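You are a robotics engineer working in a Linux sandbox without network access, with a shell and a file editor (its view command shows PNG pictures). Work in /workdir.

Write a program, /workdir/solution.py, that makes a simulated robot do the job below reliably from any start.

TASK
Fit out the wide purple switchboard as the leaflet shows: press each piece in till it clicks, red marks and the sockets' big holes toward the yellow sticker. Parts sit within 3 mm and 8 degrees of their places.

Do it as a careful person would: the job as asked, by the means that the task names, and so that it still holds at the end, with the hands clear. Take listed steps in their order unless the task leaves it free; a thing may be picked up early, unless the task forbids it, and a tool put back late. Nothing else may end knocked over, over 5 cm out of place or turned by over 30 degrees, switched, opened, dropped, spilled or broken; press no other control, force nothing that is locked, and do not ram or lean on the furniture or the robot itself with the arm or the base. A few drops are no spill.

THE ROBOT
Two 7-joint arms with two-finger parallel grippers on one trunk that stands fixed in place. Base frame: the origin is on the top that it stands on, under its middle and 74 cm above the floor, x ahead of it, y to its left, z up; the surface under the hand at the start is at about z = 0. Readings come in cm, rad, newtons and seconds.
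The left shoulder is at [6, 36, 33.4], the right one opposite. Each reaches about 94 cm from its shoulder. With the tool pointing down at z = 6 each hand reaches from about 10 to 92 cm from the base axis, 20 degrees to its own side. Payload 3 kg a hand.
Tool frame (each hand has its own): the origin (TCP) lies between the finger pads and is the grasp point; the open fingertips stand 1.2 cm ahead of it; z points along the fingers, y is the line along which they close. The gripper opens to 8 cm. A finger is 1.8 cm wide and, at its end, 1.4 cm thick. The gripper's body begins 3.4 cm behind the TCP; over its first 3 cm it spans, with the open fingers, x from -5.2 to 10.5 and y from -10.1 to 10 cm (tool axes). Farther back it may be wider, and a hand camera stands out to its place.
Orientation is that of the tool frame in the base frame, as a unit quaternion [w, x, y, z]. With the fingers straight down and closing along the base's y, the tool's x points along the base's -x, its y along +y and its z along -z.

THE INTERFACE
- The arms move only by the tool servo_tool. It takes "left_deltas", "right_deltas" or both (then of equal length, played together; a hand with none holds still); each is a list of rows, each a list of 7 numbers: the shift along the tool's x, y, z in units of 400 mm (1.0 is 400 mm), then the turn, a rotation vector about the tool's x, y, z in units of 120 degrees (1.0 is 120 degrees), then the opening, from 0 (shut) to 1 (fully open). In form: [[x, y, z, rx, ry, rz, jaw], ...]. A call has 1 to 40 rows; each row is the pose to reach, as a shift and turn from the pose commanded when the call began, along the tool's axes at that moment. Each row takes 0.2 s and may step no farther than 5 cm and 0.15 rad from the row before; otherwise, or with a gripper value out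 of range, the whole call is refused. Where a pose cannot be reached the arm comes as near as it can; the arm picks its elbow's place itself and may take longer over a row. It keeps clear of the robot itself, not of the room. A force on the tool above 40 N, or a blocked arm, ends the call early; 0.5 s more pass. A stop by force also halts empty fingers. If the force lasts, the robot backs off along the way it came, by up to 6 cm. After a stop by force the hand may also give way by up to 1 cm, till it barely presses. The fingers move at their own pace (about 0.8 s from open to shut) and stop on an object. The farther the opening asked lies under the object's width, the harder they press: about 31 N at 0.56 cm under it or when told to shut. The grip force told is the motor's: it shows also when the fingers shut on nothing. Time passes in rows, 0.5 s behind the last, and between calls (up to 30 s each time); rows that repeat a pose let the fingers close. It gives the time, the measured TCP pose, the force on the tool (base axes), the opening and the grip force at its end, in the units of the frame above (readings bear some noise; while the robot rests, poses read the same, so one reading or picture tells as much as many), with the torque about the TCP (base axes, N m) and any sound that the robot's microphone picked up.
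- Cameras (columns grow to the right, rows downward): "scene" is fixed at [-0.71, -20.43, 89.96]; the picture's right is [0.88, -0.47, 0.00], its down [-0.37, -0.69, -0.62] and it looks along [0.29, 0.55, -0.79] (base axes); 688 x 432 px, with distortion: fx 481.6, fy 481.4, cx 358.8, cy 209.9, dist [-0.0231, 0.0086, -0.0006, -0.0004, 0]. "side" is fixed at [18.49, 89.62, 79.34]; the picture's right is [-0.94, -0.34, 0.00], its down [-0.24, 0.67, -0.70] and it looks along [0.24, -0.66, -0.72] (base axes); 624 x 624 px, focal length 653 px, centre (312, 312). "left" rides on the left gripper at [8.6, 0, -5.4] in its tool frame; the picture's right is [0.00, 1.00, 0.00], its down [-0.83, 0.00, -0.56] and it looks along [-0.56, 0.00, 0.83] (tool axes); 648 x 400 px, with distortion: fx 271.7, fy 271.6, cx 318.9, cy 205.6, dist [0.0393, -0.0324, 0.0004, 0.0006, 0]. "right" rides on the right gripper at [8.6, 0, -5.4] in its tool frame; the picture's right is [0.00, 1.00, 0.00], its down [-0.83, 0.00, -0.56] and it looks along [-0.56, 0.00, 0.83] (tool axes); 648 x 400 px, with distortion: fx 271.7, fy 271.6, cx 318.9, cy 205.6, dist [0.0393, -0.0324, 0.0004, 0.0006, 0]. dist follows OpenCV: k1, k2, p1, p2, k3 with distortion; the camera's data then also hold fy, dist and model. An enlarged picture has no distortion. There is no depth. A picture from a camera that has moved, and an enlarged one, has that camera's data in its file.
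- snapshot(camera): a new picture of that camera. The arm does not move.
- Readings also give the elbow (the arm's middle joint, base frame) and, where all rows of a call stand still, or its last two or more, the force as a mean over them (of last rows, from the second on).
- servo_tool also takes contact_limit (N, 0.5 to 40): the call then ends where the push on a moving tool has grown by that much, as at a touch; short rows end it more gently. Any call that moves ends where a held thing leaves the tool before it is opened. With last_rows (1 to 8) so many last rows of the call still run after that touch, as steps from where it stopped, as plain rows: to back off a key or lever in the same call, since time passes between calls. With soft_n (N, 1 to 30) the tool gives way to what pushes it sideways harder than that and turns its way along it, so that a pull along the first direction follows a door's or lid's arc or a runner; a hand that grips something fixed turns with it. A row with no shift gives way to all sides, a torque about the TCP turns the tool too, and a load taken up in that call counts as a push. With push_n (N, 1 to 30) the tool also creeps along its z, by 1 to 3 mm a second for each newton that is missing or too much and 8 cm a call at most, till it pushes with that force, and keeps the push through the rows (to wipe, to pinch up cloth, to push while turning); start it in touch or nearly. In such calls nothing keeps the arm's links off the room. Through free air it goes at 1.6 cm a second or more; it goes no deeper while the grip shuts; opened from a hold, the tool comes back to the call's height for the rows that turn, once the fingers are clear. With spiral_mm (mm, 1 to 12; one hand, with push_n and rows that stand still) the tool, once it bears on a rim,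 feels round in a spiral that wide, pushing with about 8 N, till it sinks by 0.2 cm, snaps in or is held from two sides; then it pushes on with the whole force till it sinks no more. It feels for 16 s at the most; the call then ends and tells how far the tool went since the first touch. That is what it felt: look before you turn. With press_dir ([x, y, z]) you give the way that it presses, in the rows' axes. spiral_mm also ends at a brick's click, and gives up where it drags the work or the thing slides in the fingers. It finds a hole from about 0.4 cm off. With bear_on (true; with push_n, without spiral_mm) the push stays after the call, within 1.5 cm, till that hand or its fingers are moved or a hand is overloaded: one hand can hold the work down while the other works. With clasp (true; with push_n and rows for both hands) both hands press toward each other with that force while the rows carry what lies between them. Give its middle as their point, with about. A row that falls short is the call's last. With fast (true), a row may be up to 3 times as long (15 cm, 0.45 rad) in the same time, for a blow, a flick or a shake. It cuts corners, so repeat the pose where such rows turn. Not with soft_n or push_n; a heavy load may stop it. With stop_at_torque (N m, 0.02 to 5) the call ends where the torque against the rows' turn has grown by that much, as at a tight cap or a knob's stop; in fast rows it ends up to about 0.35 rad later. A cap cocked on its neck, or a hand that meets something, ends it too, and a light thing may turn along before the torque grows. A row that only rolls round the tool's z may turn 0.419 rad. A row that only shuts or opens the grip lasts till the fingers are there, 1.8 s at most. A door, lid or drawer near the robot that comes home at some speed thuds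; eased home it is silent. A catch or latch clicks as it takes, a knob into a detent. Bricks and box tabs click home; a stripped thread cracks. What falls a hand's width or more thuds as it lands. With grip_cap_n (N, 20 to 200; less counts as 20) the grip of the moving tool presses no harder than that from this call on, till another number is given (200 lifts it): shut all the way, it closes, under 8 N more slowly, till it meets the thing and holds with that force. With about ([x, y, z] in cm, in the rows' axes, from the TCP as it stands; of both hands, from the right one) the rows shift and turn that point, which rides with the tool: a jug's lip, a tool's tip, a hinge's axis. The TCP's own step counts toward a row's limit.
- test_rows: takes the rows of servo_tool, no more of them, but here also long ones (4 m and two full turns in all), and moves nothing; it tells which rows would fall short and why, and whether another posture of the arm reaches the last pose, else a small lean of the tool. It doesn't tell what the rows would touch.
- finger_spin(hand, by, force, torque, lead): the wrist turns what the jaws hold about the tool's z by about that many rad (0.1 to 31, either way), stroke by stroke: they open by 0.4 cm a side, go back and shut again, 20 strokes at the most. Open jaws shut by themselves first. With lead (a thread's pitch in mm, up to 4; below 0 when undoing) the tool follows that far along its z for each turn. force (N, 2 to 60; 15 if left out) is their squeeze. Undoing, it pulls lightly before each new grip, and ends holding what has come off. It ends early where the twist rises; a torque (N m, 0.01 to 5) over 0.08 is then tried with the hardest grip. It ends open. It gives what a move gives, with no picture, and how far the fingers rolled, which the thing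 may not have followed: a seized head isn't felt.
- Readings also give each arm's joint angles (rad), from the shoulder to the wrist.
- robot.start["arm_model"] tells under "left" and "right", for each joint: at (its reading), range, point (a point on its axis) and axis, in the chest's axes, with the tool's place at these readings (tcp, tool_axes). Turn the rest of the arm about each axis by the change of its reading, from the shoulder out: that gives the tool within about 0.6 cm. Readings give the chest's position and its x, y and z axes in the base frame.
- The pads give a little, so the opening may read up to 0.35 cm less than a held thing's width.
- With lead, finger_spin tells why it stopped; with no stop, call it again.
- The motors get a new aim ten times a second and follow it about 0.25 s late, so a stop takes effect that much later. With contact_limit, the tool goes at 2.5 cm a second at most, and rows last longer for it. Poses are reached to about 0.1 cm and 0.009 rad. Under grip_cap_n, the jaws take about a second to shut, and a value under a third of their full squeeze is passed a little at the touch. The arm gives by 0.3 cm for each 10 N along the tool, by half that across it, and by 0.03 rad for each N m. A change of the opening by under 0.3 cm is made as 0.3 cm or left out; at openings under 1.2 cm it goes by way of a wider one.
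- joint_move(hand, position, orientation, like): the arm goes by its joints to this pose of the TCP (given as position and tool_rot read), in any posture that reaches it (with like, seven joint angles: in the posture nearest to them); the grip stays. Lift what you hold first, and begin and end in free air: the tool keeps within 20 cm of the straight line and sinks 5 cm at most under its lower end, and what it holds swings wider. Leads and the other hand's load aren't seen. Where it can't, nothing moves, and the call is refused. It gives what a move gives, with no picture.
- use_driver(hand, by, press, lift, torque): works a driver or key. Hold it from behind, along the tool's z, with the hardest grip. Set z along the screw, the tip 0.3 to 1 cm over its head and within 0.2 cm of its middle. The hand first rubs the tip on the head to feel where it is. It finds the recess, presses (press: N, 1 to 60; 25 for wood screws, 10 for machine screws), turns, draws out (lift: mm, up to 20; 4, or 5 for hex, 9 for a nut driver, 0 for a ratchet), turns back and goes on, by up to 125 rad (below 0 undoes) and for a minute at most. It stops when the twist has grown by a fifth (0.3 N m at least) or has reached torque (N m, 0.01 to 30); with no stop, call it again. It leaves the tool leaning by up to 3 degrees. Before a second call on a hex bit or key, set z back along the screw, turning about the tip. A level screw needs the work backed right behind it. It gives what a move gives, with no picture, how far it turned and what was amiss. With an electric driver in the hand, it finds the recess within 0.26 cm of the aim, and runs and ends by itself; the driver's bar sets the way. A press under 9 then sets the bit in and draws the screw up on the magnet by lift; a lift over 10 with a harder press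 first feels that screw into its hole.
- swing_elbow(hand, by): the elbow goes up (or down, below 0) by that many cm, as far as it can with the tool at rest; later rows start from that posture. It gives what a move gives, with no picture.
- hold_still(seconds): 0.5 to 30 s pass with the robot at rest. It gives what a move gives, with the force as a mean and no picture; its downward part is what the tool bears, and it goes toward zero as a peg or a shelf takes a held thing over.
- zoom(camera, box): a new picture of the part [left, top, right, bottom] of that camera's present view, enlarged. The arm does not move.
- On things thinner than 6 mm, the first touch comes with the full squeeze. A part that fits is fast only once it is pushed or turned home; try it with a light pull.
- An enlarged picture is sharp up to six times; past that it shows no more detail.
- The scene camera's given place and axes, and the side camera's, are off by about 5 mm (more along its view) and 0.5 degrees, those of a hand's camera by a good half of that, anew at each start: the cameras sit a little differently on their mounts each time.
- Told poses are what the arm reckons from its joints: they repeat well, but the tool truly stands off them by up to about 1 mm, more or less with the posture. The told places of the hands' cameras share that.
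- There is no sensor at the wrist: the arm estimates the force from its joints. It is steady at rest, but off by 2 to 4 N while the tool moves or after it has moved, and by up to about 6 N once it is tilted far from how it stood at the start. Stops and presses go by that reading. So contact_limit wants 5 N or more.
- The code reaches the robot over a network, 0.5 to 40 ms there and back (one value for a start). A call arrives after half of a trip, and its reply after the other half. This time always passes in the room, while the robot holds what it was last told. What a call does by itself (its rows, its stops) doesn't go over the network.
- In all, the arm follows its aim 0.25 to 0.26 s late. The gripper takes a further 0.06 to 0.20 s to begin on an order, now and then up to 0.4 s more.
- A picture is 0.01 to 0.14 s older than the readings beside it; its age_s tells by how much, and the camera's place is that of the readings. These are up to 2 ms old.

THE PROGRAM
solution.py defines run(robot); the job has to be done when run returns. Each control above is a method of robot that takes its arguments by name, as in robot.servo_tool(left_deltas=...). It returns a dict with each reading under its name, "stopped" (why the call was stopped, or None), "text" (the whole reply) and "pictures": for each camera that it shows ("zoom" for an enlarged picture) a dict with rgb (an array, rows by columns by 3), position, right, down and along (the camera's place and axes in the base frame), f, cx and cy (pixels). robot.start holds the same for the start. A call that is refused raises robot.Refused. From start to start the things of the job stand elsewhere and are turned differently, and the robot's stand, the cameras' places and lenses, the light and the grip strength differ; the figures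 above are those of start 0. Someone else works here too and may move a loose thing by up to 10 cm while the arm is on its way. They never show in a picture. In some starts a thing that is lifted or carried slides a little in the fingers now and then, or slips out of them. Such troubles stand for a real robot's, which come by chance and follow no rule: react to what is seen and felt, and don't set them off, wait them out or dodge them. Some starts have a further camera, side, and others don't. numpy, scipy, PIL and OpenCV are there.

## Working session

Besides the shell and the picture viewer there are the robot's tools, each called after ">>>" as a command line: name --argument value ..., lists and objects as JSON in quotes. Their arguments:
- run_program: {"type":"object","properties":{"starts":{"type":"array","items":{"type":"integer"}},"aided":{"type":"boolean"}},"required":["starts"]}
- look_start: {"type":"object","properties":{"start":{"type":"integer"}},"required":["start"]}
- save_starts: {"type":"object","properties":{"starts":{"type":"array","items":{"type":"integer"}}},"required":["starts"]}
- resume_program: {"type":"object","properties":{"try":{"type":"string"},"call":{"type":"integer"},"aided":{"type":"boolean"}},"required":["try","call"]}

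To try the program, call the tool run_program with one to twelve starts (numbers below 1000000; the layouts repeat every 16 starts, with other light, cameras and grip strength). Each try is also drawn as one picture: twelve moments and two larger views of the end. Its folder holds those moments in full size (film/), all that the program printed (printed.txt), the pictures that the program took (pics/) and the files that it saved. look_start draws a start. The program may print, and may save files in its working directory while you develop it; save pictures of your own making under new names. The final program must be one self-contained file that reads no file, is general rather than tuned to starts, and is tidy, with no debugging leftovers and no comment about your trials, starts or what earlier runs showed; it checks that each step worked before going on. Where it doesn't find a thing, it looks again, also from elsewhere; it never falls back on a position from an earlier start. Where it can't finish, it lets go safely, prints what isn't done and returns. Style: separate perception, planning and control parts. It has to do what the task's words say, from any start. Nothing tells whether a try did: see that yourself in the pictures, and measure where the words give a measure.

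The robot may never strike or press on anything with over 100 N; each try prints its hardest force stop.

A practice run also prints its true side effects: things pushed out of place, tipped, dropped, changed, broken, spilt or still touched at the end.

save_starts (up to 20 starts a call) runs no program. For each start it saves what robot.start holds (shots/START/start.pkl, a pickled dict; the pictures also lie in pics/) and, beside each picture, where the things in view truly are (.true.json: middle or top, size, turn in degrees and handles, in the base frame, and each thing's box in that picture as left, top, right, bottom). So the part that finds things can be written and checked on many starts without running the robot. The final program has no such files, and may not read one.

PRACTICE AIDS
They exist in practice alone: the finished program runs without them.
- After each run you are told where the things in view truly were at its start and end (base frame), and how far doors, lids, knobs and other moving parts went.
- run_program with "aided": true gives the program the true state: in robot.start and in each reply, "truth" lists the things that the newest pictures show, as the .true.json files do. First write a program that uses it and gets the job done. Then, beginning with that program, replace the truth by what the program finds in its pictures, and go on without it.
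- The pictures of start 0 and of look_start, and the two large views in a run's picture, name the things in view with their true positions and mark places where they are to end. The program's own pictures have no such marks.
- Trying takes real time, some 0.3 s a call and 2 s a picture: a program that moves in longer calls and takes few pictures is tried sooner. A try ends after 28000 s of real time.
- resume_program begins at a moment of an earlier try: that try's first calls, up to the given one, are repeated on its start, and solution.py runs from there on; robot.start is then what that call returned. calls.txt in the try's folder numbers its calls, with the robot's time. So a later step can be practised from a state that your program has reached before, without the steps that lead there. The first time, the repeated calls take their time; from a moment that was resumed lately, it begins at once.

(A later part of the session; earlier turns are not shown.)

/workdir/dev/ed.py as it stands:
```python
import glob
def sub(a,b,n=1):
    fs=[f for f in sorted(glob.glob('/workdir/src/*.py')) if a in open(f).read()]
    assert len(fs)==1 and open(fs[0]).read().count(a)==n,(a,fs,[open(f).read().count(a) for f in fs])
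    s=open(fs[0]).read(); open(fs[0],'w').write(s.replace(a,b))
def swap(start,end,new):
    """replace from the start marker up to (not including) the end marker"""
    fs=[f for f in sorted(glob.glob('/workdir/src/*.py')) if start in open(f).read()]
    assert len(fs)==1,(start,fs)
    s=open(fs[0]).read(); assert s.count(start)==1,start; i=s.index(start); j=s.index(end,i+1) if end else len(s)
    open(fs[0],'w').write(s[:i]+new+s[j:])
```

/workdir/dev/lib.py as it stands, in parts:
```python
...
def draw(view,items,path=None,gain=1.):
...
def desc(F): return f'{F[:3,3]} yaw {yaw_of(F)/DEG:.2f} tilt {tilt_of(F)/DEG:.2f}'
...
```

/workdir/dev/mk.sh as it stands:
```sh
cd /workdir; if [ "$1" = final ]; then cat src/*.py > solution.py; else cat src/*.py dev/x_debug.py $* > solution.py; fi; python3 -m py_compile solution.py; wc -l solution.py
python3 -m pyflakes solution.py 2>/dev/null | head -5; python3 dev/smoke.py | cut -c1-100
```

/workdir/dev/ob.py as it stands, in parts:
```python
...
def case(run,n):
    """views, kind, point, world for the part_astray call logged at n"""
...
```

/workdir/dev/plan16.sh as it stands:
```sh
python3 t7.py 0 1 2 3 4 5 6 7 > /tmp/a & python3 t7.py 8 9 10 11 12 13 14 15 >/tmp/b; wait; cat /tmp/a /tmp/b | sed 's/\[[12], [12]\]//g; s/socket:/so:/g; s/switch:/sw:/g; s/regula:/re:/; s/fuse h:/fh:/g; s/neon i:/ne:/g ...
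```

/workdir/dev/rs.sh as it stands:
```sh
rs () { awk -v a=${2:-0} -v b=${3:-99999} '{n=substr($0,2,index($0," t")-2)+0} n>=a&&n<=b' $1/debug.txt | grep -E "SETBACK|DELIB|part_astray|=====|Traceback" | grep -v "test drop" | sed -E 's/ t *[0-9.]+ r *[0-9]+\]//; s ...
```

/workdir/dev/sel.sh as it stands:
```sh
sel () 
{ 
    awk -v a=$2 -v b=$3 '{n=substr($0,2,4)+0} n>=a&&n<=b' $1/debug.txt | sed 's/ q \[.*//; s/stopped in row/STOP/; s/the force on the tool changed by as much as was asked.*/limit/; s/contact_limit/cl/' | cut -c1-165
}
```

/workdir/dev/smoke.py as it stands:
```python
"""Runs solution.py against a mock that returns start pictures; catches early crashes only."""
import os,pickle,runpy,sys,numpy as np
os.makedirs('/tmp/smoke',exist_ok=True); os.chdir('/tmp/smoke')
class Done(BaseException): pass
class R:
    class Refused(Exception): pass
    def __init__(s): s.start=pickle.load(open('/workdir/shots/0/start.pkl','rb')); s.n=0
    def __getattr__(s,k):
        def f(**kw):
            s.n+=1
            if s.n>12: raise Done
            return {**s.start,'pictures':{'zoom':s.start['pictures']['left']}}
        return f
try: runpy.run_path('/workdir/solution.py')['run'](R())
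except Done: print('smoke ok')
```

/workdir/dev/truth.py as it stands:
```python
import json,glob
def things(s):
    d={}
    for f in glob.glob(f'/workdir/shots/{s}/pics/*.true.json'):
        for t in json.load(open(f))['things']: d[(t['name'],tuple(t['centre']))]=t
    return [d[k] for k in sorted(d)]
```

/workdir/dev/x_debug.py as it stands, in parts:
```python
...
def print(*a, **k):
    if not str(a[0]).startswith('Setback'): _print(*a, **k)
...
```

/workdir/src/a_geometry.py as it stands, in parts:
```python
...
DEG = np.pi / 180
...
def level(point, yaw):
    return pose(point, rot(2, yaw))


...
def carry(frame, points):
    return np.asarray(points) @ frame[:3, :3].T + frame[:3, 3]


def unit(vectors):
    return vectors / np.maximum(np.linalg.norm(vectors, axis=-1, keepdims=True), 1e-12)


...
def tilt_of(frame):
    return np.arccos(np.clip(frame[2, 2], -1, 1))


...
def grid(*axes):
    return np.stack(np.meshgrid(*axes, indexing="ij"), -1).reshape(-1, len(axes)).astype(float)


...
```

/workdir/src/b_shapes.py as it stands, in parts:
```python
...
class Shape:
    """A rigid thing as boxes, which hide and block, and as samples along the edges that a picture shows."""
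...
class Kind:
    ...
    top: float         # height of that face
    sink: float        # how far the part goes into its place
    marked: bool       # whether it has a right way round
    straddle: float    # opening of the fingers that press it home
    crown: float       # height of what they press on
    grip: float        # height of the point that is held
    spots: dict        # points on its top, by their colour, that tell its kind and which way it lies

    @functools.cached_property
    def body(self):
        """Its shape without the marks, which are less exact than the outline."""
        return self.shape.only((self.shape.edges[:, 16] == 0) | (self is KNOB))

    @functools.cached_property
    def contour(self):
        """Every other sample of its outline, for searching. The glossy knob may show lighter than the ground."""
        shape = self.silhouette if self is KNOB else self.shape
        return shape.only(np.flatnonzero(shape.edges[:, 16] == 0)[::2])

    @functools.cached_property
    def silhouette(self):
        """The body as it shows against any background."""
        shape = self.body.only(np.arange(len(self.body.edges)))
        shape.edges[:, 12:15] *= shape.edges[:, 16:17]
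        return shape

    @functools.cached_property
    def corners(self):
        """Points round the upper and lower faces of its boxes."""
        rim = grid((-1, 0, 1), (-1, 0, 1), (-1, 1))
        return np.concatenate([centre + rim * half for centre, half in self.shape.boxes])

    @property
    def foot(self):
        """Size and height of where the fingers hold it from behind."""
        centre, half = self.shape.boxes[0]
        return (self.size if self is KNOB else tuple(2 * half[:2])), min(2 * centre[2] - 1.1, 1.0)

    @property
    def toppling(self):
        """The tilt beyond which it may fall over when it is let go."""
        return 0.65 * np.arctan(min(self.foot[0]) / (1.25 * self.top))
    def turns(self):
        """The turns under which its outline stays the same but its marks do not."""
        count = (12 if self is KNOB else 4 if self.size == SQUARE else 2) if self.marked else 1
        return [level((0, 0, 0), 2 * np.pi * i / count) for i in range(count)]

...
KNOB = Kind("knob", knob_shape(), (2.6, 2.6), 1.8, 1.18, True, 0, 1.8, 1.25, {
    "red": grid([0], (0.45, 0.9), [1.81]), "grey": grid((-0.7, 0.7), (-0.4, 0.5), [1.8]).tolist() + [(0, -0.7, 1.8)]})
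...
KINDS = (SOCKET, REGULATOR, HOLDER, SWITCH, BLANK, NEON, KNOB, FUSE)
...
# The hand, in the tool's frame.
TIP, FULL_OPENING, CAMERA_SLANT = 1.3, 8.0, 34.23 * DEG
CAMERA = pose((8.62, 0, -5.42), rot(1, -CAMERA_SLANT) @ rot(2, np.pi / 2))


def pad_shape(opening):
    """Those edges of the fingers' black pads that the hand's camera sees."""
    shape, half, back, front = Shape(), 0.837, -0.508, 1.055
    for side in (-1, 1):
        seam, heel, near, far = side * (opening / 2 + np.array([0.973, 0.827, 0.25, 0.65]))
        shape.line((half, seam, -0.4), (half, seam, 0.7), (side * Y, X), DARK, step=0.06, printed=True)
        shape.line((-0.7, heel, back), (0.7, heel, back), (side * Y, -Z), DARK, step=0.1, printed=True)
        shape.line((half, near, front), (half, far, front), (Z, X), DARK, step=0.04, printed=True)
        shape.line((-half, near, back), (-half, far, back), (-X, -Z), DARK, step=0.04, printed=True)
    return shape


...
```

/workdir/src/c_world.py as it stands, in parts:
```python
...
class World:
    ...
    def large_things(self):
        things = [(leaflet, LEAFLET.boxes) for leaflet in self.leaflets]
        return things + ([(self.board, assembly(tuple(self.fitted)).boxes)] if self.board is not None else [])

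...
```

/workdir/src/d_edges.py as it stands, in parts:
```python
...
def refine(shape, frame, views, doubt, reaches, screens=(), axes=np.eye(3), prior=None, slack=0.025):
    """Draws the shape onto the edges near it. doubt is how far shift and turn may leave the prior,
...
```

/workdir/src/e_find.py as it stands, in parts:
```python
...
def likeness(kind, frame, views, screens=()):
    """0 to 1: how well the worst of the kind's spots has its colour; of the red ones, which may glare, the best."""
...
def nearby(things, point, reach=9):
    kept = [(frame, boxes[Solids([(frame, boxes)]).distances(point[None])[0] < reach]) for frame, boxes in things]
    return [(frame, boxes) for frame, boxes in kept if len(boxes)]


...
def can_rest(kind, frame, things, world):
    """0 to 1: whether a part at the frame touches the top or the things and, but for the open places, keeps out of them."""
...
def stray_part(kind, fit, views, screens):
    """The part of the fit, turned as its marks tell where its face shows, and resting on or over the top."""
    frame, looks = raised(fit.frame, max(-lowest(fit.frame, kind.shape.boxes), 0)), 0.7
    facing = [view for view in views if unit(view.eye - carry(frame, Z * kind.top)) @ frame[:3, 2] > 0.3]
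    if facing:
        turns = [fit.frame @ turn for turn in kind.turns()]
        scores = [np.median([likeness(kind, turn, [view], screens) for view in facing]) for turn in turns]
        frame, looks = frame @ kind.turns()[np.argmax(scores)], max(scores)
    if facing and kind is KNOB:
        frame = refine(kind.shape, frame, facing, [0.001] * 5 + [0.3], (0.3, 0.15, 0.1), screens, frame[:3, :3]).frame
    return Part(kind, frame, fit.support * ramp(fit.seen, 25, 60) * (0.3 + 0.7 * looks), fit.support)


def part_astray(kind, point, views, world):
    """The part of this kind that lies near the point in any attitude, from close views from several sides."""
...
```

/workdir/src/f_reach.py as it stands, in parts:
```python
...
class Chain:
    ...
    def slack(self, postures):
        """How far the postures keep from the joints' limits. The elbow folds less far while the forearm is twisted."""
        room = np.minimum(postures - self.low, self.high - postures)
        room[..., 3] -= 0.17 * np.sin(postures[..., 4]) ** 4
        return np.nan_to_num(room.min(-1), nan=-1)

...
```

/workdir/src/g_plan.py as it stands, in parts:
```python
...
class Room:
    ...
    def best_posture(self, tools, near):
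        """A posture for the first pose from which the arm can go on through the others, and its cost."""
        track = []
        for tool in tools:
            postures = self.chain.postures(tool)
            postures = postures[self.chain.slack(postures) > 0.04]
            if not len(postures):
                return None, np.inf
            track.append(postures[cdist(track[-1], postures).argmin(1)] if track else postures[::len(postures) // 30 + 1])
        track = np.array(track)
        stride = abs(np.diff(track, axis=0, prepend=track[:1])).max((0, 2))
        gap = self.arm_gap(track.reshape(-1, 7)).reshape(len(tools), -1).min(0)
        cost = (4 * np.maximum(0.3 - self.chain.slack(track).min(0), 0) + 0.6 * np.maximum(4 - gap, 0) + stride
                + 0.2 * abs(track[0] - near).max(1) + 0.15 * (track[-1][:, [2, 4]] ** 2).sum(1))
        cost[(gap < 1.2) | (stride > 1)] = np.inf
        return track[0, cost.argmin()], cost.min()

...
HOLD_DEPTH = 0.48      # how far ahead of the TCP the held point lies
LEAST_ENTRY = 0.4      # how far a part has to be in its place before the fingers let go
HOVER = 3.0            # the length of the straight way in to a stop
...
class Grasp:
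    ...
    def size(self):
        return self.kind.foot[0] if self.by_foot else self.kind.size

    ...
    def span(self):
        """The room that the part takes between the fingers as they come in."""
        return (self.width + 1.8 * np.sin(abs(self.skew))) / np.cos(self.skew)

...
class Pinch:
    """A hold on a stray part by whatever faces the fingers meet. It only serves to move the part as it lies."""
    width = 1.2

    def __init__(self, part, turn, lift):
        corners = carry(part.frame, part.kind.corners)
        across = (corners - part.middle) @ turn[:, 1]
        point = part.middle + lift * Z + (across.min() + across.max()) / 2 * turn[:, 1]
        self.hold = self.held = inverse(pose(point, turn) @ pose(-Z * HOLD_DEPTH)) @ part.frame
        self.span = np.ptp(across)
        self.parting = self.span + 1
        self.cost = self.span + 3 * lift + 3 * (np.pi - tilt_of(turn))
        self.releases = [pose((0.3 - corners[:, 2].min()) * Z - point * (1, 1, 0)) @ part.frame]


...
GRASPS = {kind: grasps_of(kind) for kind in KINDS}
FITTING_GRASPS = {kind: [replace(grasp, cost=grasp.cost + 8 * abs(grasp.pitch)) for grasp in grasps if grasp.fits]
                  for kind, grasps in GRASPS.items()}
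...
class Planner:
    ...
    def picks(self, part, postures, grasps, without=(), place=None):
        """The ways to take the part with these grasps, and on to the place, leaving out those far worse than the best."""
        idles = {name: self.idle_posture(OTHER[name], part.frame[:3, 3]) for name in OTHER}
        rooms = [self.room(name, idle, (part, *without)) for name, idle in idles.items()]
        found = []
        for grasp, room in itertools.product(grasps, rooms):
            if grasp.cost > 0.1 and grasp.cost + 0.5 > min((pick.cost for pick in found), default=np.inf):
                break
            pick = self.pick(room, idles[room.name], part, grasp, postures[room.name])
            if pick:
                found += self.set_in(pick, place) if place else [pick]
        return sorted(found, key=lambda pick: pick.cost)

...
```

```bash
cd /workdir/dev; cat ob.py | head -30; cat sa.py | head -30; python3 - <<'E'
from ed import *
sub('''    @property
    def parting(self):''','''    @functools.cached_property
    def purchase(self):
        """How far the two faces that are held reach in from the pads' rims; the less of the two."""
        centre, half = self.kind.shape.boxes[0 if self.by_foot or self.kind is KNOB else 1]
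        along = span(1, 0.05) * self.size[1 - self.across] / 2 * (self.kind is not KNOB)
        faces = grid((-1, 1), along, centre[2] + span(1, 0.25) * half[2])[:, [1, 0, 2]] * (1, self.width / 2, 1)
        x, _, z = carry(self.hold @ level((0, 0, 0), self.yaw), faces).T
        return np.minimum(PAD_HALF - abs(x), PAD_FRONT - z).reshape(2, -1).max(1).min()

    @property
    def parting(self):''')
sub('''    width = 1.2

''','''    width, purchase = 1.2, PAD_HALF

''')
sub('''TIP, FULL_OPENING, CAMERA_SLANT = 1.3, 8.0, 34.23 * DEG
''','''TIP, FULL_OPENING, CAMERA_SLANT = 1.3, 8.0, 34.23 * DEG
PAD_HALF, PAD_BACK, PAD_FRONT = 0.837, -0.508, 1.055
''')
sub('Shape(), 0.837, -0.508, 1.055','Shape(), PAD_HALF, PAD_BACK, PAD_FRONT')
sub('''        for grasp, room in itertools.product(grasps, rooms):
''','''        for grasp, room in ((grasp, room) for grasp in grasps if grasp.purchase > LEAST_PURCHASE for room in rooms):
''')
sub('''LEAST_ENTRY = 0.4 ''','''LEAST_PURCHASE = 0.35  # with less of a part between the pads, they may squeeze it out
LEAST_ENTRY = 0.4 ''')
sub('''        cost = (4 * np.maximum(0.3 - self.chain.slack(track).min(0), 0) + 0.6 * np.maximum(4 - gap, 0) + stride
''','''        cost = (4 * np.maximum(0.3 - self.chain.slack(track).min(0), 0) + np.interp(gap, (1.2, 1.8, 4), (9, 1.3, 0)) + stride
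''')
E
python3 - <<'E'
from lib import *
for k in KINDS:
    g=GRASPS[k]; print(k.name,len(g),sum(x.purchase>.35 for x in g),[round(float(x.purchase),2) for x in FITTING_GRASPS[k]][::3][:8])
E
```

```text
from lib import *
def case(run,n):
    """views, kind, point, world for the part_astray call logged at n"""
    w=World(); point=None; names=pickle.load(open(f'/workdir/runs/{run}/views.pkl','rb')); place=None
    for line in open(f'/workdir/runs/{run}/debug.txt'):
        m=re.match(r'\[ *(\d+) t',line)
        if not m: continue
        if int(m[1])>n: break
        if 'board_tracked' in line or 'board_near' in line and w.board is None or '] survey' in line: w.board=logged(line[line.index(']'):].rjust(len(line)+5))
        m2=re.search(r'=========== (.*?) (\(.*?\))',line)
        if m2: place=[p for p in PLACES if str(p.point[:2])[:-1] in m2[2] and p.kind.name==m2[1]]; place=place[0] if place else None
        m3=re.search(r'height_in_place .* ([-\d.]+) \(',line)
        if m3 and float(m3[1])<.1 and place and place not in w.fitted: w.fitted.append(place)
        m4=re.search(r'part_astray (.*) near \[(.*?)\] views (\d)',line)
        if m4 and int(m[1])==n: kind=[k for k in KINDS if k.name==m4[1]][0]; point=np.array(m4[2].split(),float); nv=int(m4[3])
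    ns=sorted(int(k[1:]) for k in names if int(k[1:])<=n)[-nv:]
    return [zview(run,k) for k in ns],kind,point,w
if __name__=='__main__':
    rows=[]
    for run,n in (('029_start8',351),('029_start13',832),('029_start10',677)):
        vs,kind,p,w=case(run,n); sc=nearby(w.large_things(),p)
        F={KNOB:pose((29.8,.5,7.2),rot(0,np.pi))}.get(kind)
        if F is None: F=part_astray(kind,p,vs,sc).frame
        sil=kind.silhouette.only(np.flatnonzero(kind.silhouette.edges[:,16]==0)[::2])
        for sh in (kind.contour,sil):
            f=refine(sh,F,vs,(2,2,2,.3,.3,.3),(.5,.4,.25,.15,.1),sc,slack=.08); print(run,desc(f.frame),carry(f.frame,Z*kind.crown/2),round(f.support,2),f.seen)
        rows.append(np.hstack([cv2.resize(draw(v,[(sil,f.frame,sc)],gain=1.2)[60:340,184:464],(380,380)) for v in vs]))
    cv2.imwrite('/tmp/a.png',np.vstack(rows))
from dd import *
D=drops(); rng=np.random.default_rng(int(sys.argv[1]))
for i,d in enumerate(D):
    t=d['truth']; c=np.array(t['centre']); w=d['world']; kind=d['kind']; cv,fs=sights_of(d); sc=w.large_things()+w.small_things()
    p=np.r_[c[:2]+rng.uniform(-1.5,1.5,2),c[2]+rng.uniform(-.8,.8)]
    b=part_astray(kind,p,cv,sc)
    o=[k for k in (SOCKET,SWITCH,KNOB,FUSE,REGULATOR,BLANK) if k.size!=kind.size]; k2=o[rng.integers(len(o))]; f=part_astray(k2,p,cv,sc)
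    print(i,kind.name[:6],f"{t.get('tilt',0)}->{tilt_of(b.frame)/DEG:.0f} err {np.linalg.norm(b.middle-c):.1f} {b.score:.2f} | {k2.name[:6]} {f.score:.2f}",end=';  ',flush=True)
    pickle.dump(b.frame,open(f'/tmp/fit{i}.pkl','wb'))
socket 756 492 [0.82, 0.82, 0.64, 0.63, 0.6, 0.59]
regulator 756 724 [0.84, 0.84, 0.83, 0.83, 0.8, 0.79]
fuse holder 1008 764 [0.75, 0.57, 0.53]
switch 1008 764 [0.75, 0.57, 0.53]
blank 1008 764 [0.75, 0.57, 0.53]
neon indicator 1008 764 [0.75, 0.57, 0.53]
knob 504 504 [0.84, 0.84, 0.84, 0.84, 0.84, 0.84, 0.84, 0.84]
fuse 1260 1220 [0.84, 0.84, 0.83, 0.83, 0.84, 0.8]
```

```bash
cd /workdir/dev; cat > g5.py <<'E'
from ob import *
ims=[]
for n in (460,680,897):
    vs,kind,p,w=case('035_start1',n); b=part_astray(kind,p,vs,w); things=w.large_things(); sc=nearby(things,p)
    f=refine(kind.contour,b.frame,vs,(2,2,2,.3,.3,.3),(.15,.1),sc,slack=.08)
    print(desc(b.frame),round(b.score,2),f.seen,'rest',can_rest(kind,b.frame,things,w),[(round(unit(v.eye-carry(b.frame,Z*kind.top))@b.frame[:3,2],2),round(likeness(kind,b.frame,[v],sc),2)) for v in vs])
    ims.append(np.hstack([cv2.resize(draw(v,[(kind.shape,b.frame,sc)],gain=1.2)[60:340,184:464],(300,300)) for v in vs]))
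cv2.imwrite('/tmp/c.png',np.vstack(ims[:2]))
E
python3 g5.py | sed 's/np.float64//g'
```

```text
[46.92  -3.028  3.336] yaw -97.06 tilt 104.67 0.48 176.03821089565756 rest 1.0 [((-0.22), 0.0), ((-0.08), 0.0), ((-0.0), 0.0), ((-0.54), 0.0)]
[42.159 -2.35   1.791] yaw -101.33 tilt 69.71 0.47 234.37896594405174 rest 1.0 [((0.31), 0.21), ((0.18), 0.7), ((0.07), 0.35), ((0.61), 0.36)]
[42.199 -2.375  1.787] yaw -101.38 tilt 69.59 0.51 234.5860572516918 rest 1.0 [((0.28), 0.0), ((0.16), 0.65), ((0.04), 0.55), ((0.59), 0.36)]
```

View /tmp/c.png

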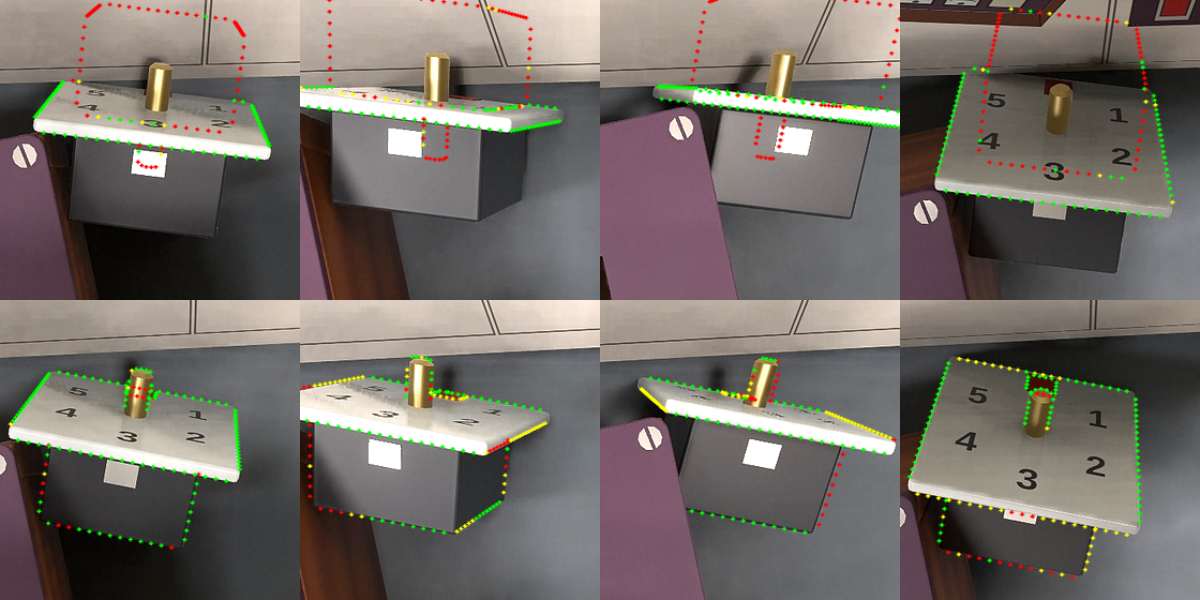

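```bash
cd /workdir/dev; python3 - <<'E'
from ed import *
sub('''        frame, looks = frame @ kind.turns()[np.argmax(scores)], max(scores)
''','''        shaded = tilt_of(frame) > 45 * DEG
        frame, looks = frame @ kind.turns()[np.argmax(scores)], max(*scores, looks * shaded)
''')
E
python3 g5.py | cut -c1-90; cd ../runs; grep -E "board_near" 035_start1/debug.txt | sed -E 's/ t *[0-9.]+ r *[0-9]+\]//; s/ +/ /g' | awk '{k=$0; sub(/^\[ ?[0-9]+/,"",k); print}' | grep -v "sup 0.[0-6]" | cut -c1-60 | awk 'NR%4==0' | sed -n 1,12p;  . ../dev/sel.sh; sel 035_start1 394 406 | sed -E 's/ t *[0-9.]+ r *[0-9]+\]//; s/ +/ /g' | cut -c1-130
```

```text
[46.92  -3.028  3.336] yaw -97.06 tilt 104.67 0.48 176.03821089565756 rest 1.0 [(np.float6
[42.159 -2.35   1.791] yaw -101.33 tilt 69.71 0.75 234.37896594405174 rest 1.0 [(np.float6
[42.199 -2.375  1.787] yaw -101.38 tilt 69.59 0.75 234.5860572516918 rest 1.0 [(np.float64
[ 36 board_near [33.37 8.69 4.76] y-85.7 t0.2 sup 0.99 n 594
[ 97 board_near [33.42 8.69 4.78] y-85.8 t0.2 sup 0.99 n 612
[ 213 board_near [33.4 8.72 4.79] y-85.7 t0.1 sup 0.94 n 578
[ 311 board_near [33.34 8.67 5.03] y-85.6 t0.2 sup 0.98 n 31
[ 423 board_near [33.4 10.59 4.81] y-81.5 t0.2 sup 0.99 n 71
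[ 671 board_near [33.21 12.17 4.89] y-78.0 t0.2 sup 0.97 n 6
[ 959 board_near [33.27 12.14 4.98] y-78.1 t0.2 sup 0.97 n 4
[1055 board_near [33.26 12.21 4.92] y-78.1 t0.1 sup 0.92 n 4
[1177 board_near [33.23 12.24 4.96] y-78.2 t0.1 sup 0.90 n 4
[ 397 find_leads 0.76[41. -8. 1.] 0.44[40. 14. 6.] 0.43[40. 14. 6.] 0.42[41. -6. 6.] (18.6s)
[ 398 joint r 0 [ 46.2 -42.28 71.98] F [1. 0.4 0.5] o 7.95 
[ 399 joint l 0 [48.97 -6.7 39.29] F [0.4 0. 2. ] o 8.0 
[ 400 joint l 0 [45.03 -8.3 15.03] F [-0.8 0.5 0.6] o 8.0 
[ 401 servo l 3 [45.04 -8.29 15.03] F [-0.8 0.4 0.8] o 8.0 
[ 403 servo l 5 [36.99 -8.29 15. ] F [-0.5 0.1 1. ] o 8.0 
[ 404 part_astray regulator near [40.93 -8.27 1.37] views 2: [39.73 -7.82 1.79] y88.8 t69.8 score 0.75 sup 0.95 (8.3s)
[ 404 search missing [] (122.5s)
[ 404 next_transfer =========== regulator (9.1, 3, -2.4) left from [39.73 -7.82 1.79] y88.8 t69.8 cost 22.9 grasp 20.5 w 5.6 p75 r
[ 405 joint l 0 [40.56 -8.92 13.97] F [-0.2 0.7 1.8] o 8.0 
[ 406 review regulator [39.73 -7.82 1.79] y88.8 t69.8 (0.1s)
```

```bash
cd /workdir/dev; export OMP_NUM_THREADS=1; bash plan16.sh > /tmp/p.txt; grep -ciE "none|fail" /tmp/p.txt; awk '{n=gsub(/ S\[/,"&"); printf "%s:%d ",$1,n}' /tmp/p.txt; echo; grep -oE "[a-z]+:[lr](9|1[0-9])\.[0-9]" /tmp/p.txt | tr '\n' ' '; grep -E "^13 " /tmp/p.txt; cd ..; bash dev/mk.sh dev/x_drop2.py
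```

```text
0
0:5 1:2 2:8 3:4 4:2 5:2 6:6 7:4 8:1 9:2 10:5 11:1 12:5 13:6 14:3 15:4 
sw:r10.3 sw:l10.5 fuse:r9.2 bl:r15.0 sw:l9.4 13 21 s so:l4.7 S[11.6 -0.6]c2.0 so:l2.5 so:l2.4 S[ 14.7 -23.5]c0.7 so:l2.2 re:l2.8 S[ 50.3 -13.8]c1.5 regula:l0.6 fh:l5.7P sw:r2.5 sw:r2.4 sw:r3.3 sw:r1.4 S[12.6 15.8]c0.0 sw:r2.6 sw:r5.0 S[19.8 38. ]c3.5 sw:r3.5 bl:r15.0 S[12.2 25. ]c6.5 bl:r3.5 ne:r3.3 knob:l0.7 fuse:l4.2P
2420 solution.py
Stopping: the left hand fell short.
Not fitted: socket, socket, regulator, fuse holder, switch, switch, switch, switch, switch, blank, n
```

>>> run_program --starts '[1,8,20,23]'

```text
start 1: the program ran to its end; ended at 1118 s after 553 calls; force stops 0; side effects: none; picture: runs/036_start1/film.png
truly, at the start (base frame, cm): wide purple switchboard middle [33.3, 8.8, 2.5], turned -86.0 degrees; clip-in switch middle [18.8, 10.2, 1.1], turned 53.0 degrees; clip-in switch middle [28.7, 35.7, 1.1], turned -10.0 degrees; clip-in switch middle [36.5, 30.3, 1.1], turned -104.0 degrees; clip-in switch middle [38.2, 39.4, 1.1], turned -50.0 degrees; clip-in switch middle [16.5, 18.2, 1.1], turned 76.0 degrees; clip-in blank middle [55.1, 32.8, 0.9], turned -150.0 degrees; neon indicator middle [17.4, 2.0, 1.1], turned 52.0 degrees; clip-in socket middle [22.2, -11.8, 0.8], turned -69.0 degrees; clip-in socket middle [30.3, -12.0, 0.8], turned -87.0 degrees; fan regulator middle [39.7, -12.2, 2.0], turned -164.0 degrees; fuse holder middle [41.2, -22.2, 0.9], turned 45.0 degrees; regulator knob middle [16.7, 24.1, 0.9], turned 169.0 degrees; blue fuse middle [7.6, 11.1, 1.4], turned -140.0 degrees; switchboard leaflet middle [54.9, 6.3, 13.3], turned -89.0 degrees; long side middle [45.0, 51.0, 2.0], turned -2.0 degrees
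truly, at the end (base frame, cm): wide purple switchboard middle [33.3, 8.8, 2.5], turned -86.0 degrees; clip-in switch middle [29.4, 8.5, 4.7], turned -86.0 degrees; clip-in switch middle [29.1, 12.1, 4.7], turned -86.0 degrees; clip-in switch middle [28.8, 15.7, 4.7], turned -86.0 degrees; clip-in switch middle [29.6, 4.9, 4.7], turned -86.0 degrees; clip-in switch middle [29.9, 1.3, 4.7], turned -86.0 degrees; clip-in blank middle [30.1, -2.3, 4.5], turned 94.0 degrees; neon indicator middle [28.6, 19.3, 4.7], turned 95.0 degrees; clip-in socket middle [36.0, 14.1, 4.6], turned -86.0 degrees; clip-in socket middle [36.5, 7.2, 4.6], turned -86.0 degrees; fan regulator middle [37.0, 0.0, 4.6], turned -86.0 degrees; fuse holder middle [35.5, 19.8, 4.5], turned -86.0 degrees; regulator knob middle [37.0, 0.0, 6.3], turned -87.0 degrees; blue fuse middle [35.6, 19.8, 5.4], turned 94.0 degrees
All parts are fitted.

start 8: the program ran to its end; ended at 1724 s after 771 calls; force stops 0; side effects: none; picture: runs/036_start8/film.png
truly, at the start (base frame, cm): wide purple switchboard middle [35.4, 12.9, 2.5], turned -90.0 degrees; clip-in switch middle [29.1, 34.3, 1.1], turned -6.0 degrees; clip-in switch middle [21.2, 39.1, 1.1], turned -166.0 degrees; clip-in switch middle [56.7, 41.6, 1.1], turned -43.0 degrees; clip-in switch middle [13.1, 15.7, 1.1], turned -172.0 degrees; clip-in switch middle [24.3, 30.8, 1.1], turned -179.0 degrees; clip-in blank middle [41.5, 32.5, 0.9], turned -84.0 degrees; neon indicator middle [45.3, -5.6, 1.1], turned 120.0 degrees; clip-in socket middle [39.1, -16.7, 0.8], turned -1.0 degrees; clip-in socket middle [18.1, -1.0, 0.8], turned 159.0 degrees; fan regulator middle [54.8, -14.2, 2.0], turned -149.0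 degrees; fuse holder middle [32.7, -7.2, 0.9], turned 77.0 degrees; regulator knob middle [23.7, 20.7, 0.9], turned -46.0 degrees; blue fuse middle [31.6, -17.6, 1.4], turned 31.0 degrees; switchboard leaflet middle [61.9, 14.5, 13.3], turned -90.0 degrees; long side middle [50.0, 56.0, 2.0], turned -2.0 degrees
truly, at the end (base frame, cm): wide purple switchboard middle [35.9, 13.0, 2.5], turned -90.0 degrees; clip-in switch middle [31.9, 12.9, 4.7], turned -89.0 degrees; clip-in switch middle [31.9, 5.7, 4.7], turned -90.0 degrees; clip-in switch middle [31.9, 9.3, 4.7], turned -90.0 degrees; clip-in switch middle [31.8, 16.5, 4.7], turned -90.0 degrees; clip-in switch middle [31.8, 20.1, 4.7], turned -90.0 degrees; clip-in blank middle [31.9, 2.1, 4.5], turned -90.0 degrees; neon indicator middle [31.8, 23.7, 4.7], turned 90.0 degrees; clip-in socket middle [38.9, 11.2, 4.6], turned -89.0 degrees; clip-in socket middle [38.8, 18.1, 4.6], turned -90.0 degrees; fan regulator middle [38.9, 3.9, 4.6], turned -90.0 degrees; fuse holder middle [38.8, 23.8, 4.5], turned -90.0 degrees; regulator knob middle [38.9, 3.9, 6.3], turned -89.0 degrees; blue fuse middle [38.8, 23.8, 5.4], turned 90.0 degrees
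All parts are fitted.

start 20: the program ran to its end; ended at 813 s after 428 calls; force stops 0; side effects: none; picture: runs/036_start20/film.png
truly, at the start (base frame, cm): wide purple switchboard middle [31.5, 9.5, 2.5], turned -90.0 degrees; clip-in switch middle [3.2, 23.2, 1.1], turned -168.0 degrees; clip-in switch middle [50.0, 36.6, 1.1], turned -63.0 degrees; clip-in switch middle [42.7, 24.4, 1.1], turned -173.0 degrees; clip-in switch middle [10.0, 17.3, 1.1], turned -171.0 degrees; clip-in switch middle [24.7, 34.3, 1.1], turned -142.0 degrees; clip-in blank middle [33.3, 33.2, 0.9], turned -75.0 degrees; neon indicator middle [44.9, -20.3, 1.1], turned -105.0 degrees; clip-in socket middle [14.4, -14.1, 0.8], turned 138.0 degrees; clip-in socket middle [27.4, -11.4, 0.8], turned -15.0 degrees; fan regulator middle [40.4, -10.0, 2.0], turned -105.0 degrees; fuse holder middle [30.5, -20.0, 0.9], turned 54.0 degrees; regulator knob middle [14.7, 7.1, 0.9], turned 34.0 degrees; blue fuse middle [20.2, 1.9, 1.4], turned 31.0 degrees; switchboard leaflet middle [56.9, 9.5, 13.3], turned -90.0 degrees; long side middle [45.0, 51.0, 2.0], turned -2.0 degrees
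truly, at the end (base frame, cm): wide purple switchboard middle [32.1, 9.6, 2.5], turned -90.0 degrees; clip-in switch middle [28.1, 2.4, 4.7], turned -91.0 degrees; clip-in switch middle [28.1, 9.6, 4.7], turned -90.0 degrees; clip-in switch middle [28.1, 16.8, 4.7], turned -90.0 degrees; clip-in switch middle [28.1, 6.0, 4.7], turned -91.0 degrees; clip-in switch middle [28.1, 13.2, 4.7], turned -90.0 degrees; clip-in blank middle [28.1, -1.2, 4.5], turned -90.0 degrees; neon indicator middle [28.2, 20.4, 4.7], turned 90.0 degrees; clip-in socket middle [35.1, 7.7, 4.6], turned -90.0 degrees; clip-in socket middle [35.1, 14.6, 4.6], turned -90.0 degrees; fan regulator middle [35.1, 0.4, 4.6], turned -90.0 degrees; fuse holder middle [35.2, 20.3, 4.5], turned 90.0 degrees; regulator knob middle [35.1, 0.4, 6.3], turned -91.0 degrees; blue fuse middle [35.2, 20.3, 5.4], turned 90.0 degrees
All parts are fitted.

start 23: the program ran to its end; ended at 2268 s after 1055 calls; force stops 1, the hardest at 48 N; side effects: none; picture: runs/036_start23/film.png
truly, at the start (base frame, cm): wide purple switchboard middle [34.7, 13.4, 2.5], turned -91.0 degrees; clip-in switch middle [28.3, 32.8, 1.1], turned 170.0 degrees; clip-in switch middle [19.8, 12.9, 1.1], turned -98.0 degrees; clip-in switch middle [42.1, 32.5, 1.1], turned -167.0 degrees; clip-in switch middle [21.9, 27.8, 1.1], turned -177.0 degrees; clip-in switch middle [25.1, 42.0, 1.1], turned -85.0 degrees; clip-in blank middle [41.4, 39.7, 0.9], turned 85.0 degrees; neon indicator middle [20.3, -1.2, 1.1], turned 133.0 degrees; clip-in socket middle [17.8, -10.1, 0.8], turned -53.0 degrees; clip-in socket middle [33.9, -11.4, 0.8], turned -86.0 degrees; fan regulator middle [52.0, -17.6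, 2.0], turned -51.0 degrees; fuse holder middle [44.3, -5.1, 0.9], turned 106.0 degrees; regulator knob middle [14.2, -18.6, 0.9], turned -123.0 degrees; blue fuse middle [47.3, 19.1, 1.4], turned 154.0 degrees; long side middle [50.0, 56.0, 2.0], turned -2.0 degrees; switchboard leaflet middle [61.9, 14.5, 13.3], turned -90.0 degrees
truly, at the end (base frame, cm): wide purple switchboard middle [35.0, 13.5, 2.5], turned -90.0 degrees; clip-in switch middle [31.0, 13.5, 4.7], turned -90.0 degrees; clip-in switch middle [31.0, 20.7, 4.7], turned -90.0 degrees; clip-in switch middle [31.0, 9.9, 4.7], turned -90.0 degrees; clip-in switch middle [31.0, 17.1, 4.7], turned -90.0 degrees; clip-in switch middle [30.9, 6.3, 4.7], turned -90.0 degrees; clip-in blank middle [30.9, 2.7, 4.5], turned 90.0 degrees; neon indicator middle [31.0, 24.3, 4.7], turned -90.0 degrees; clip-in socket middle [38.0, 11.7, 4.6], turned -90.0 degrees; clip-in socket middle [38.0, 18.6, 4.6], turned -90.0 degrees; fan regulator middle [37.9, 4.4, 4.6], turned -90.0 degrees; fuse holder middle [38.0, 24.3, 4.5], turned -90.0 degrees; regulator knob middle [45.0, -8.9, 0.9], turned 48.0 degrees; blue fuse middle [47.3, 19.1, 1.4], turned 154.0 degrees
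Stopping: the knob cannot be brought to its place.
Not fitted: knob, fuse.
```

```bash
cd /workdir; ls; ls src dev; . dev/rs.sh; cd runs; rs 036_start23 | tail -120
```

```text
__pycache__
dev
pics
runs
shots
show.py
solution.py
src
start0
dev:
base.py
cal.py
dd.py
ed.py
final_v1.py
g1.py
g2.py
g3.py
g4.py
g5.py
geo1.py
j1.py
j2.py
j3.py
j4.py
j5.py
j6.py
j7.py
k1.py
k2.py
k3.py
kin.py
kn.py
lib.py
mk.sh
mont.py
mount0.pkl
mount1.pkl
ob.py
ob2.py
ob3.py
ob4.py
plan16.sh
rp.py
rp2.py
rs.sh
s1.py
sa.py
sel.sh
sg.py
smoke.py
st.py
t1.py
t10.py
t11.py
t12.py
t13.py
t14.py
t15.py
t16.py
t17.py
t18.py
t19.py
t2.py
t20.py
t21.py
t22.py
t23.py
t24.py
t25.py
t26.py
t27.py
t28.py
t29.py
t3.py
t4.py
t5.py
t6.py
t7.py
t8.py
t9.py
truth.py
x_clear.py
x_debug.py
x_drop.py
x_drop2.py
x_slide.py
x_survey.py
xbase.py

src:
a_geometry.py
b_shapes.py
c_world.py
d_edges.py
e_find.py
f_reach.py
g_plan.py
h_hand.py
i_job.py
[ 79 DELIBERATE mid [41.17 -0.93 14.71] y-135.2 t167.3
[ 100 ~ regulator 4: [44.78 -3.51 3.25] y-84.1 t69.9 score 0.74 sup 0.93
[ 100 => regulator left from [44.78 -3.51 3.25] y-84.1 t69.9 cost 10.6 grasp 7.2 w 5.6 p45 r-8 o2.4 sh0 STAGE [27. -9. 0.] y90.0 t0.0
[ 121 ~ regulator 3: [26.88 -8.72 0. ] y96.0 t0.0 score 0.93 sup 0.98
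[ 133 DELIBERATE low [36.98 4.2 10.15] y-90.0 t179.8
[ 156 ~ regulator 4: [37.93 11.59 2.83] y-90.6 t1.9 score 0.00 sup 0.46
[ 165 ~ regulator 4: [36.93 4.21 4.27] y-90.8 t29.7 score 1.00 sup 1.00
[ 165 => regulator left from [36.93 4.21 4.27] y-90.8 t29.7 cost 2.8 grasp 0.8 w 5.6 p-30 r0 o0.0 sh0.25 STAGE [27. -9. 0.] y45.0 t0.0
[ 188 ~ regulator 4: [27.08 -9.09 0. ] y45.0 t0.0 score 0.99 sup 1.00
[ 200 DELIBERATE mid [34.98 0.28 14.04] y39.8 t161.4
[ 223 ~ regulator 4: [32.28 -4.24 0. ] y-2.7 t0.0 score 0.82 sup 0.95
[ 235 DELIBERATE low [37.38 4.01 10.17] y157.4 t179.4
[ 256 ~ regulator 4: [37.72 4.22 4.36] y-90.8 t11.5 score 1.00 sup 1.00
[ 256 => regulator left from [37.72 4.22 4.36] y-90.8 t11.5 cost 0.3 grasp 0.0 w 5.6 p0 r0 o0.0 sh0.0 PRESS
[ 279 DELIBERATE lift [44.19 -5.43 14.06] y57.3 t168.7
[ 301 ~ fuse holder 4: [50.48 0.03 0.04] y166.8 t0.4 score 0.97 sup 0.97
[ 301 => fuse holder right from [50.48 0.03 0.04] y166.8 t0.4 cost 1.7 grasp 0.0 w 5.8 p0 r0 o0.0 sh0.0 direct
[ 430 !! a part slipped out of the right hand
[ 451 ~ switch 4: [30.06 17.69 7.45] y-20.8 t168.8 score 0.26 sup 0.34
[ 460 ~ switch 4: [30.57 21.34 7.53] y11.2 t165.4 score 0.28 sup 0.36
[ 471 ~ switch 4: [ 9.61 14.21 1.08] y160.7 t77.6 score 0.95 sup 0.95
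[ 471 => switch right from [ 9.61 14.21 1.08] y160.7 t77.6 cost 19.4 grasp 8.5 w 5.8 p75 r0 o0.0 sh0 STAGE [45. -9. 0.72] y90.0 t20.0
[ 493 ~ switch 2: [45.06 -9.05 0. ] y88.6 t0.0 score 1.00 sup 1.00
[ 502 !! a part slipped out of the right hand
[ 524 ~ switch 4: [43.82 -7.14 0.02] y108.2 t1.0 score 0.96 sup 0.96
[ 524 => switch right from [43.82 -7.14 0.02] y108.2 t1.0 cost 2.9 grasp 0.0 w 5.8 p0 r0 o0.0 sh0.0 direct
[ 558 !! a part slipped out of the left hand
[ 579 ~ switch 4: [ 36.49 -15.98 1.08] y-165.5 t77.7 score 0.90 sup 0.90
[ 579 => switch left from [ 36.49 -15.98 1.08] y-165.5 t77.7 cost 14.1 grasp 3.1 w 5.8 p-30 r0 o0.0 sh0.25 STAGE [33. -9. 0.] y135.0 t0.0
[ 584 !! the fingers met something beside the switch
[ 609 ~ switch 4: [ 36.49 -15.97 1.08] y-165.4 t77.9 score 0.90 sup 0.90
[ 609 => switch left from [ 36.49 -15.97 1.08] y-165.4 t77.9 cost 15.0 grasp 4.2 w 5.8 p60 r0 o0.0 sh0 STAGE [33. -9. 0.19] y90.0 t10.0
[ 630 ~ switch 4: [33.12 -8.67 0. ] y89.0 t0.0 score 0.93 sup 0.93
[ 697 !! the fingers did not close on the neon indicator
[ 721 ~ neon indicator 4: [ 41.16 -12.09 0.01] y136.4 t0.6 score 0.96 sup 0.97
[ 721 => neon indicator right from [ 41.16 -12.09 0.01] y136.4 t0.6 cost 5.0 grasp 0.0 w 5.8 p0 r0 o0.0 sh0.0 direct
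[ 755 DELIBERATE lift [ 14.13 -18.9 13.98] y-39.3 t161.2
[ 780 ~ knob 4: [ 11.33 -14.17 1.83] y-175.6 t178.8 score 0.68 sup 0.86
[ 780 => knob left from [ 11.33 -14.17 1.83] y-175.6 t178.8 cost 40.5 grasp 37.8 w 2.6 p150 r0 o0.0 sh0.5 STAGE [45. -9. 2.46] y45.0 t90.0
[ 801 ~ knob 2: [45.66 -7.4 1.21] y-22.1 t89.3 score 0.79 sup 1.00
[ 801 => knob right from [45.66 -7.4 1.21] y-22.1 t89.3 cost 18.2 grasp 8.5 w 2.6 p60 r8 o0.0 sh0.25 STAGE [45. -9. 0.19] y180.0 t10.0
[ 824 ~ knob 2: [44.99 -8.89 1.85] y26.2 t178.2 score 0.50 sup 0.81
[ 841 ~ knob 2: [45.01 -8.93 1.83] y63.2 t179.1 score 0.45 sup 0.78
[ 850 ~ knob 4: [ 35.34 -32.46 2.06] y105.5 t164.4 score 0.38 sup 0.63
[ 859 ~ knob 3: [48. 77.26 1.24] y-89.8 t94.1 score 0.26 sup 0.52
[ 868 ~ knob 3: [31.53 24.35 5.85] y-95.9 t49.9 score 0.44 sup 0.60
[ 886 ~ knob 4: [ 43.82 -32.54 2.1 ] y105.8 t161.8 score 0.32 sup 0.64
[ 896 ~ knob 4: [37.2 26.01 5.57] y11.7 t105.6 score 0.00 sup 0.28
[ 910 ~ knob 4: [53.53 69.55 1.29] y178.2 t95.7 score 0.53 sup 0.68
[ 921 ~ knob 4: [40.34 5.22 6.37] y-102.2 t109.1 score 0.12 sup 0.35
[ 935 ~ knob 4: [42.11 -0.06 3.24] y-0.9 t89.5 score 0.00 sup 0.24
[ 944 ~ knob 4: [29.09 2.77 4.19] y56.2 t15.9 score 0.00 sup 0.40
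[ 958 ~ knob 4: [36.74 3.57 6.29] y-1.2 t111.7 score 0.06 sup 0.34
[ 965 ~ knob 3: [40.37 17.1 6.19] y-93.9 t105.5 score 0.05 sup 0.39
[ 981 ~ knob 4: [40.76 12.28 4.7 ] y151.0 t70.8 score 0.00 sup 0.17
[ 990 ~ knob 3: [ 26.88 -32.49 2.05] y95.6 t166.5 score 0.50 sup 0.76
[1002 ~ knob 2: [ 23.93 -43.23 2.14] y-2.2 t158.9 score 0.76 sup 0.96
[1002 => knob left from [ 23.93 -43.23 2.14] y-2.2 t158.9 cost 52.5 grasp 39.6 w 2.6 p165 r0 o0.0 sh0.25 STAGE [ 21. -12. 2.76] y-45.0 t105.0
[1012 !! the left arm finds no free way
[1012 => knob left from [ 23.93 -43.23 2.14] y-2.2 t158.9 cost 53.0 grasp 42.9 w 2.6 p165 r8 o0.0 sh0.25 STAGE [45. -9. 3.27] y-135.0 t100.0
[1021 !! the left arm finds no free way
[1021 => knob left from [ 23.93 -43.23 2.14] y-2.2 t158.9 cost 52.7 grasp 42.0 w 2.6 p165 r0 o0.0 sh0.5 STAGE [21. -6. 2.64] y-135.0 t105.0
[1028 !! the left arm finds no free way
[1028 => knob left from [ 23.93 -43.23 2.14] y-2.2 t158.9 cost 57.1 grasp 45.3 w 2.6 p165 r8 o0.0 sh0.5 STAGE [ 21. -12. 2.64] y0.0 t105.0
[1036 !! the left arm finds no free way
[1036 => knob left from [ 23.93 -43.23 2.14] y-2.2 t158.9 cost 58.1 grasp 39.6 w 2.6 p165 r0 o0.0 sh0.25 STAGE [ 21. -12. 2.76] y-45.0 t105.0
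[1044 !! the left arm finds no free way
[1044 => knob left from [ 23.93 -43.23 2.14] y-2.2 t158.9 cost 56.9 grasp 45.5 w 2.6 p165 r8 o0.0 sh0.5 STAGE [21. -6. 2.64] y-90.0 t105.0
[1052 !! the left arm finds no free way
[1052 !! the knob cannot be brought to its place
```

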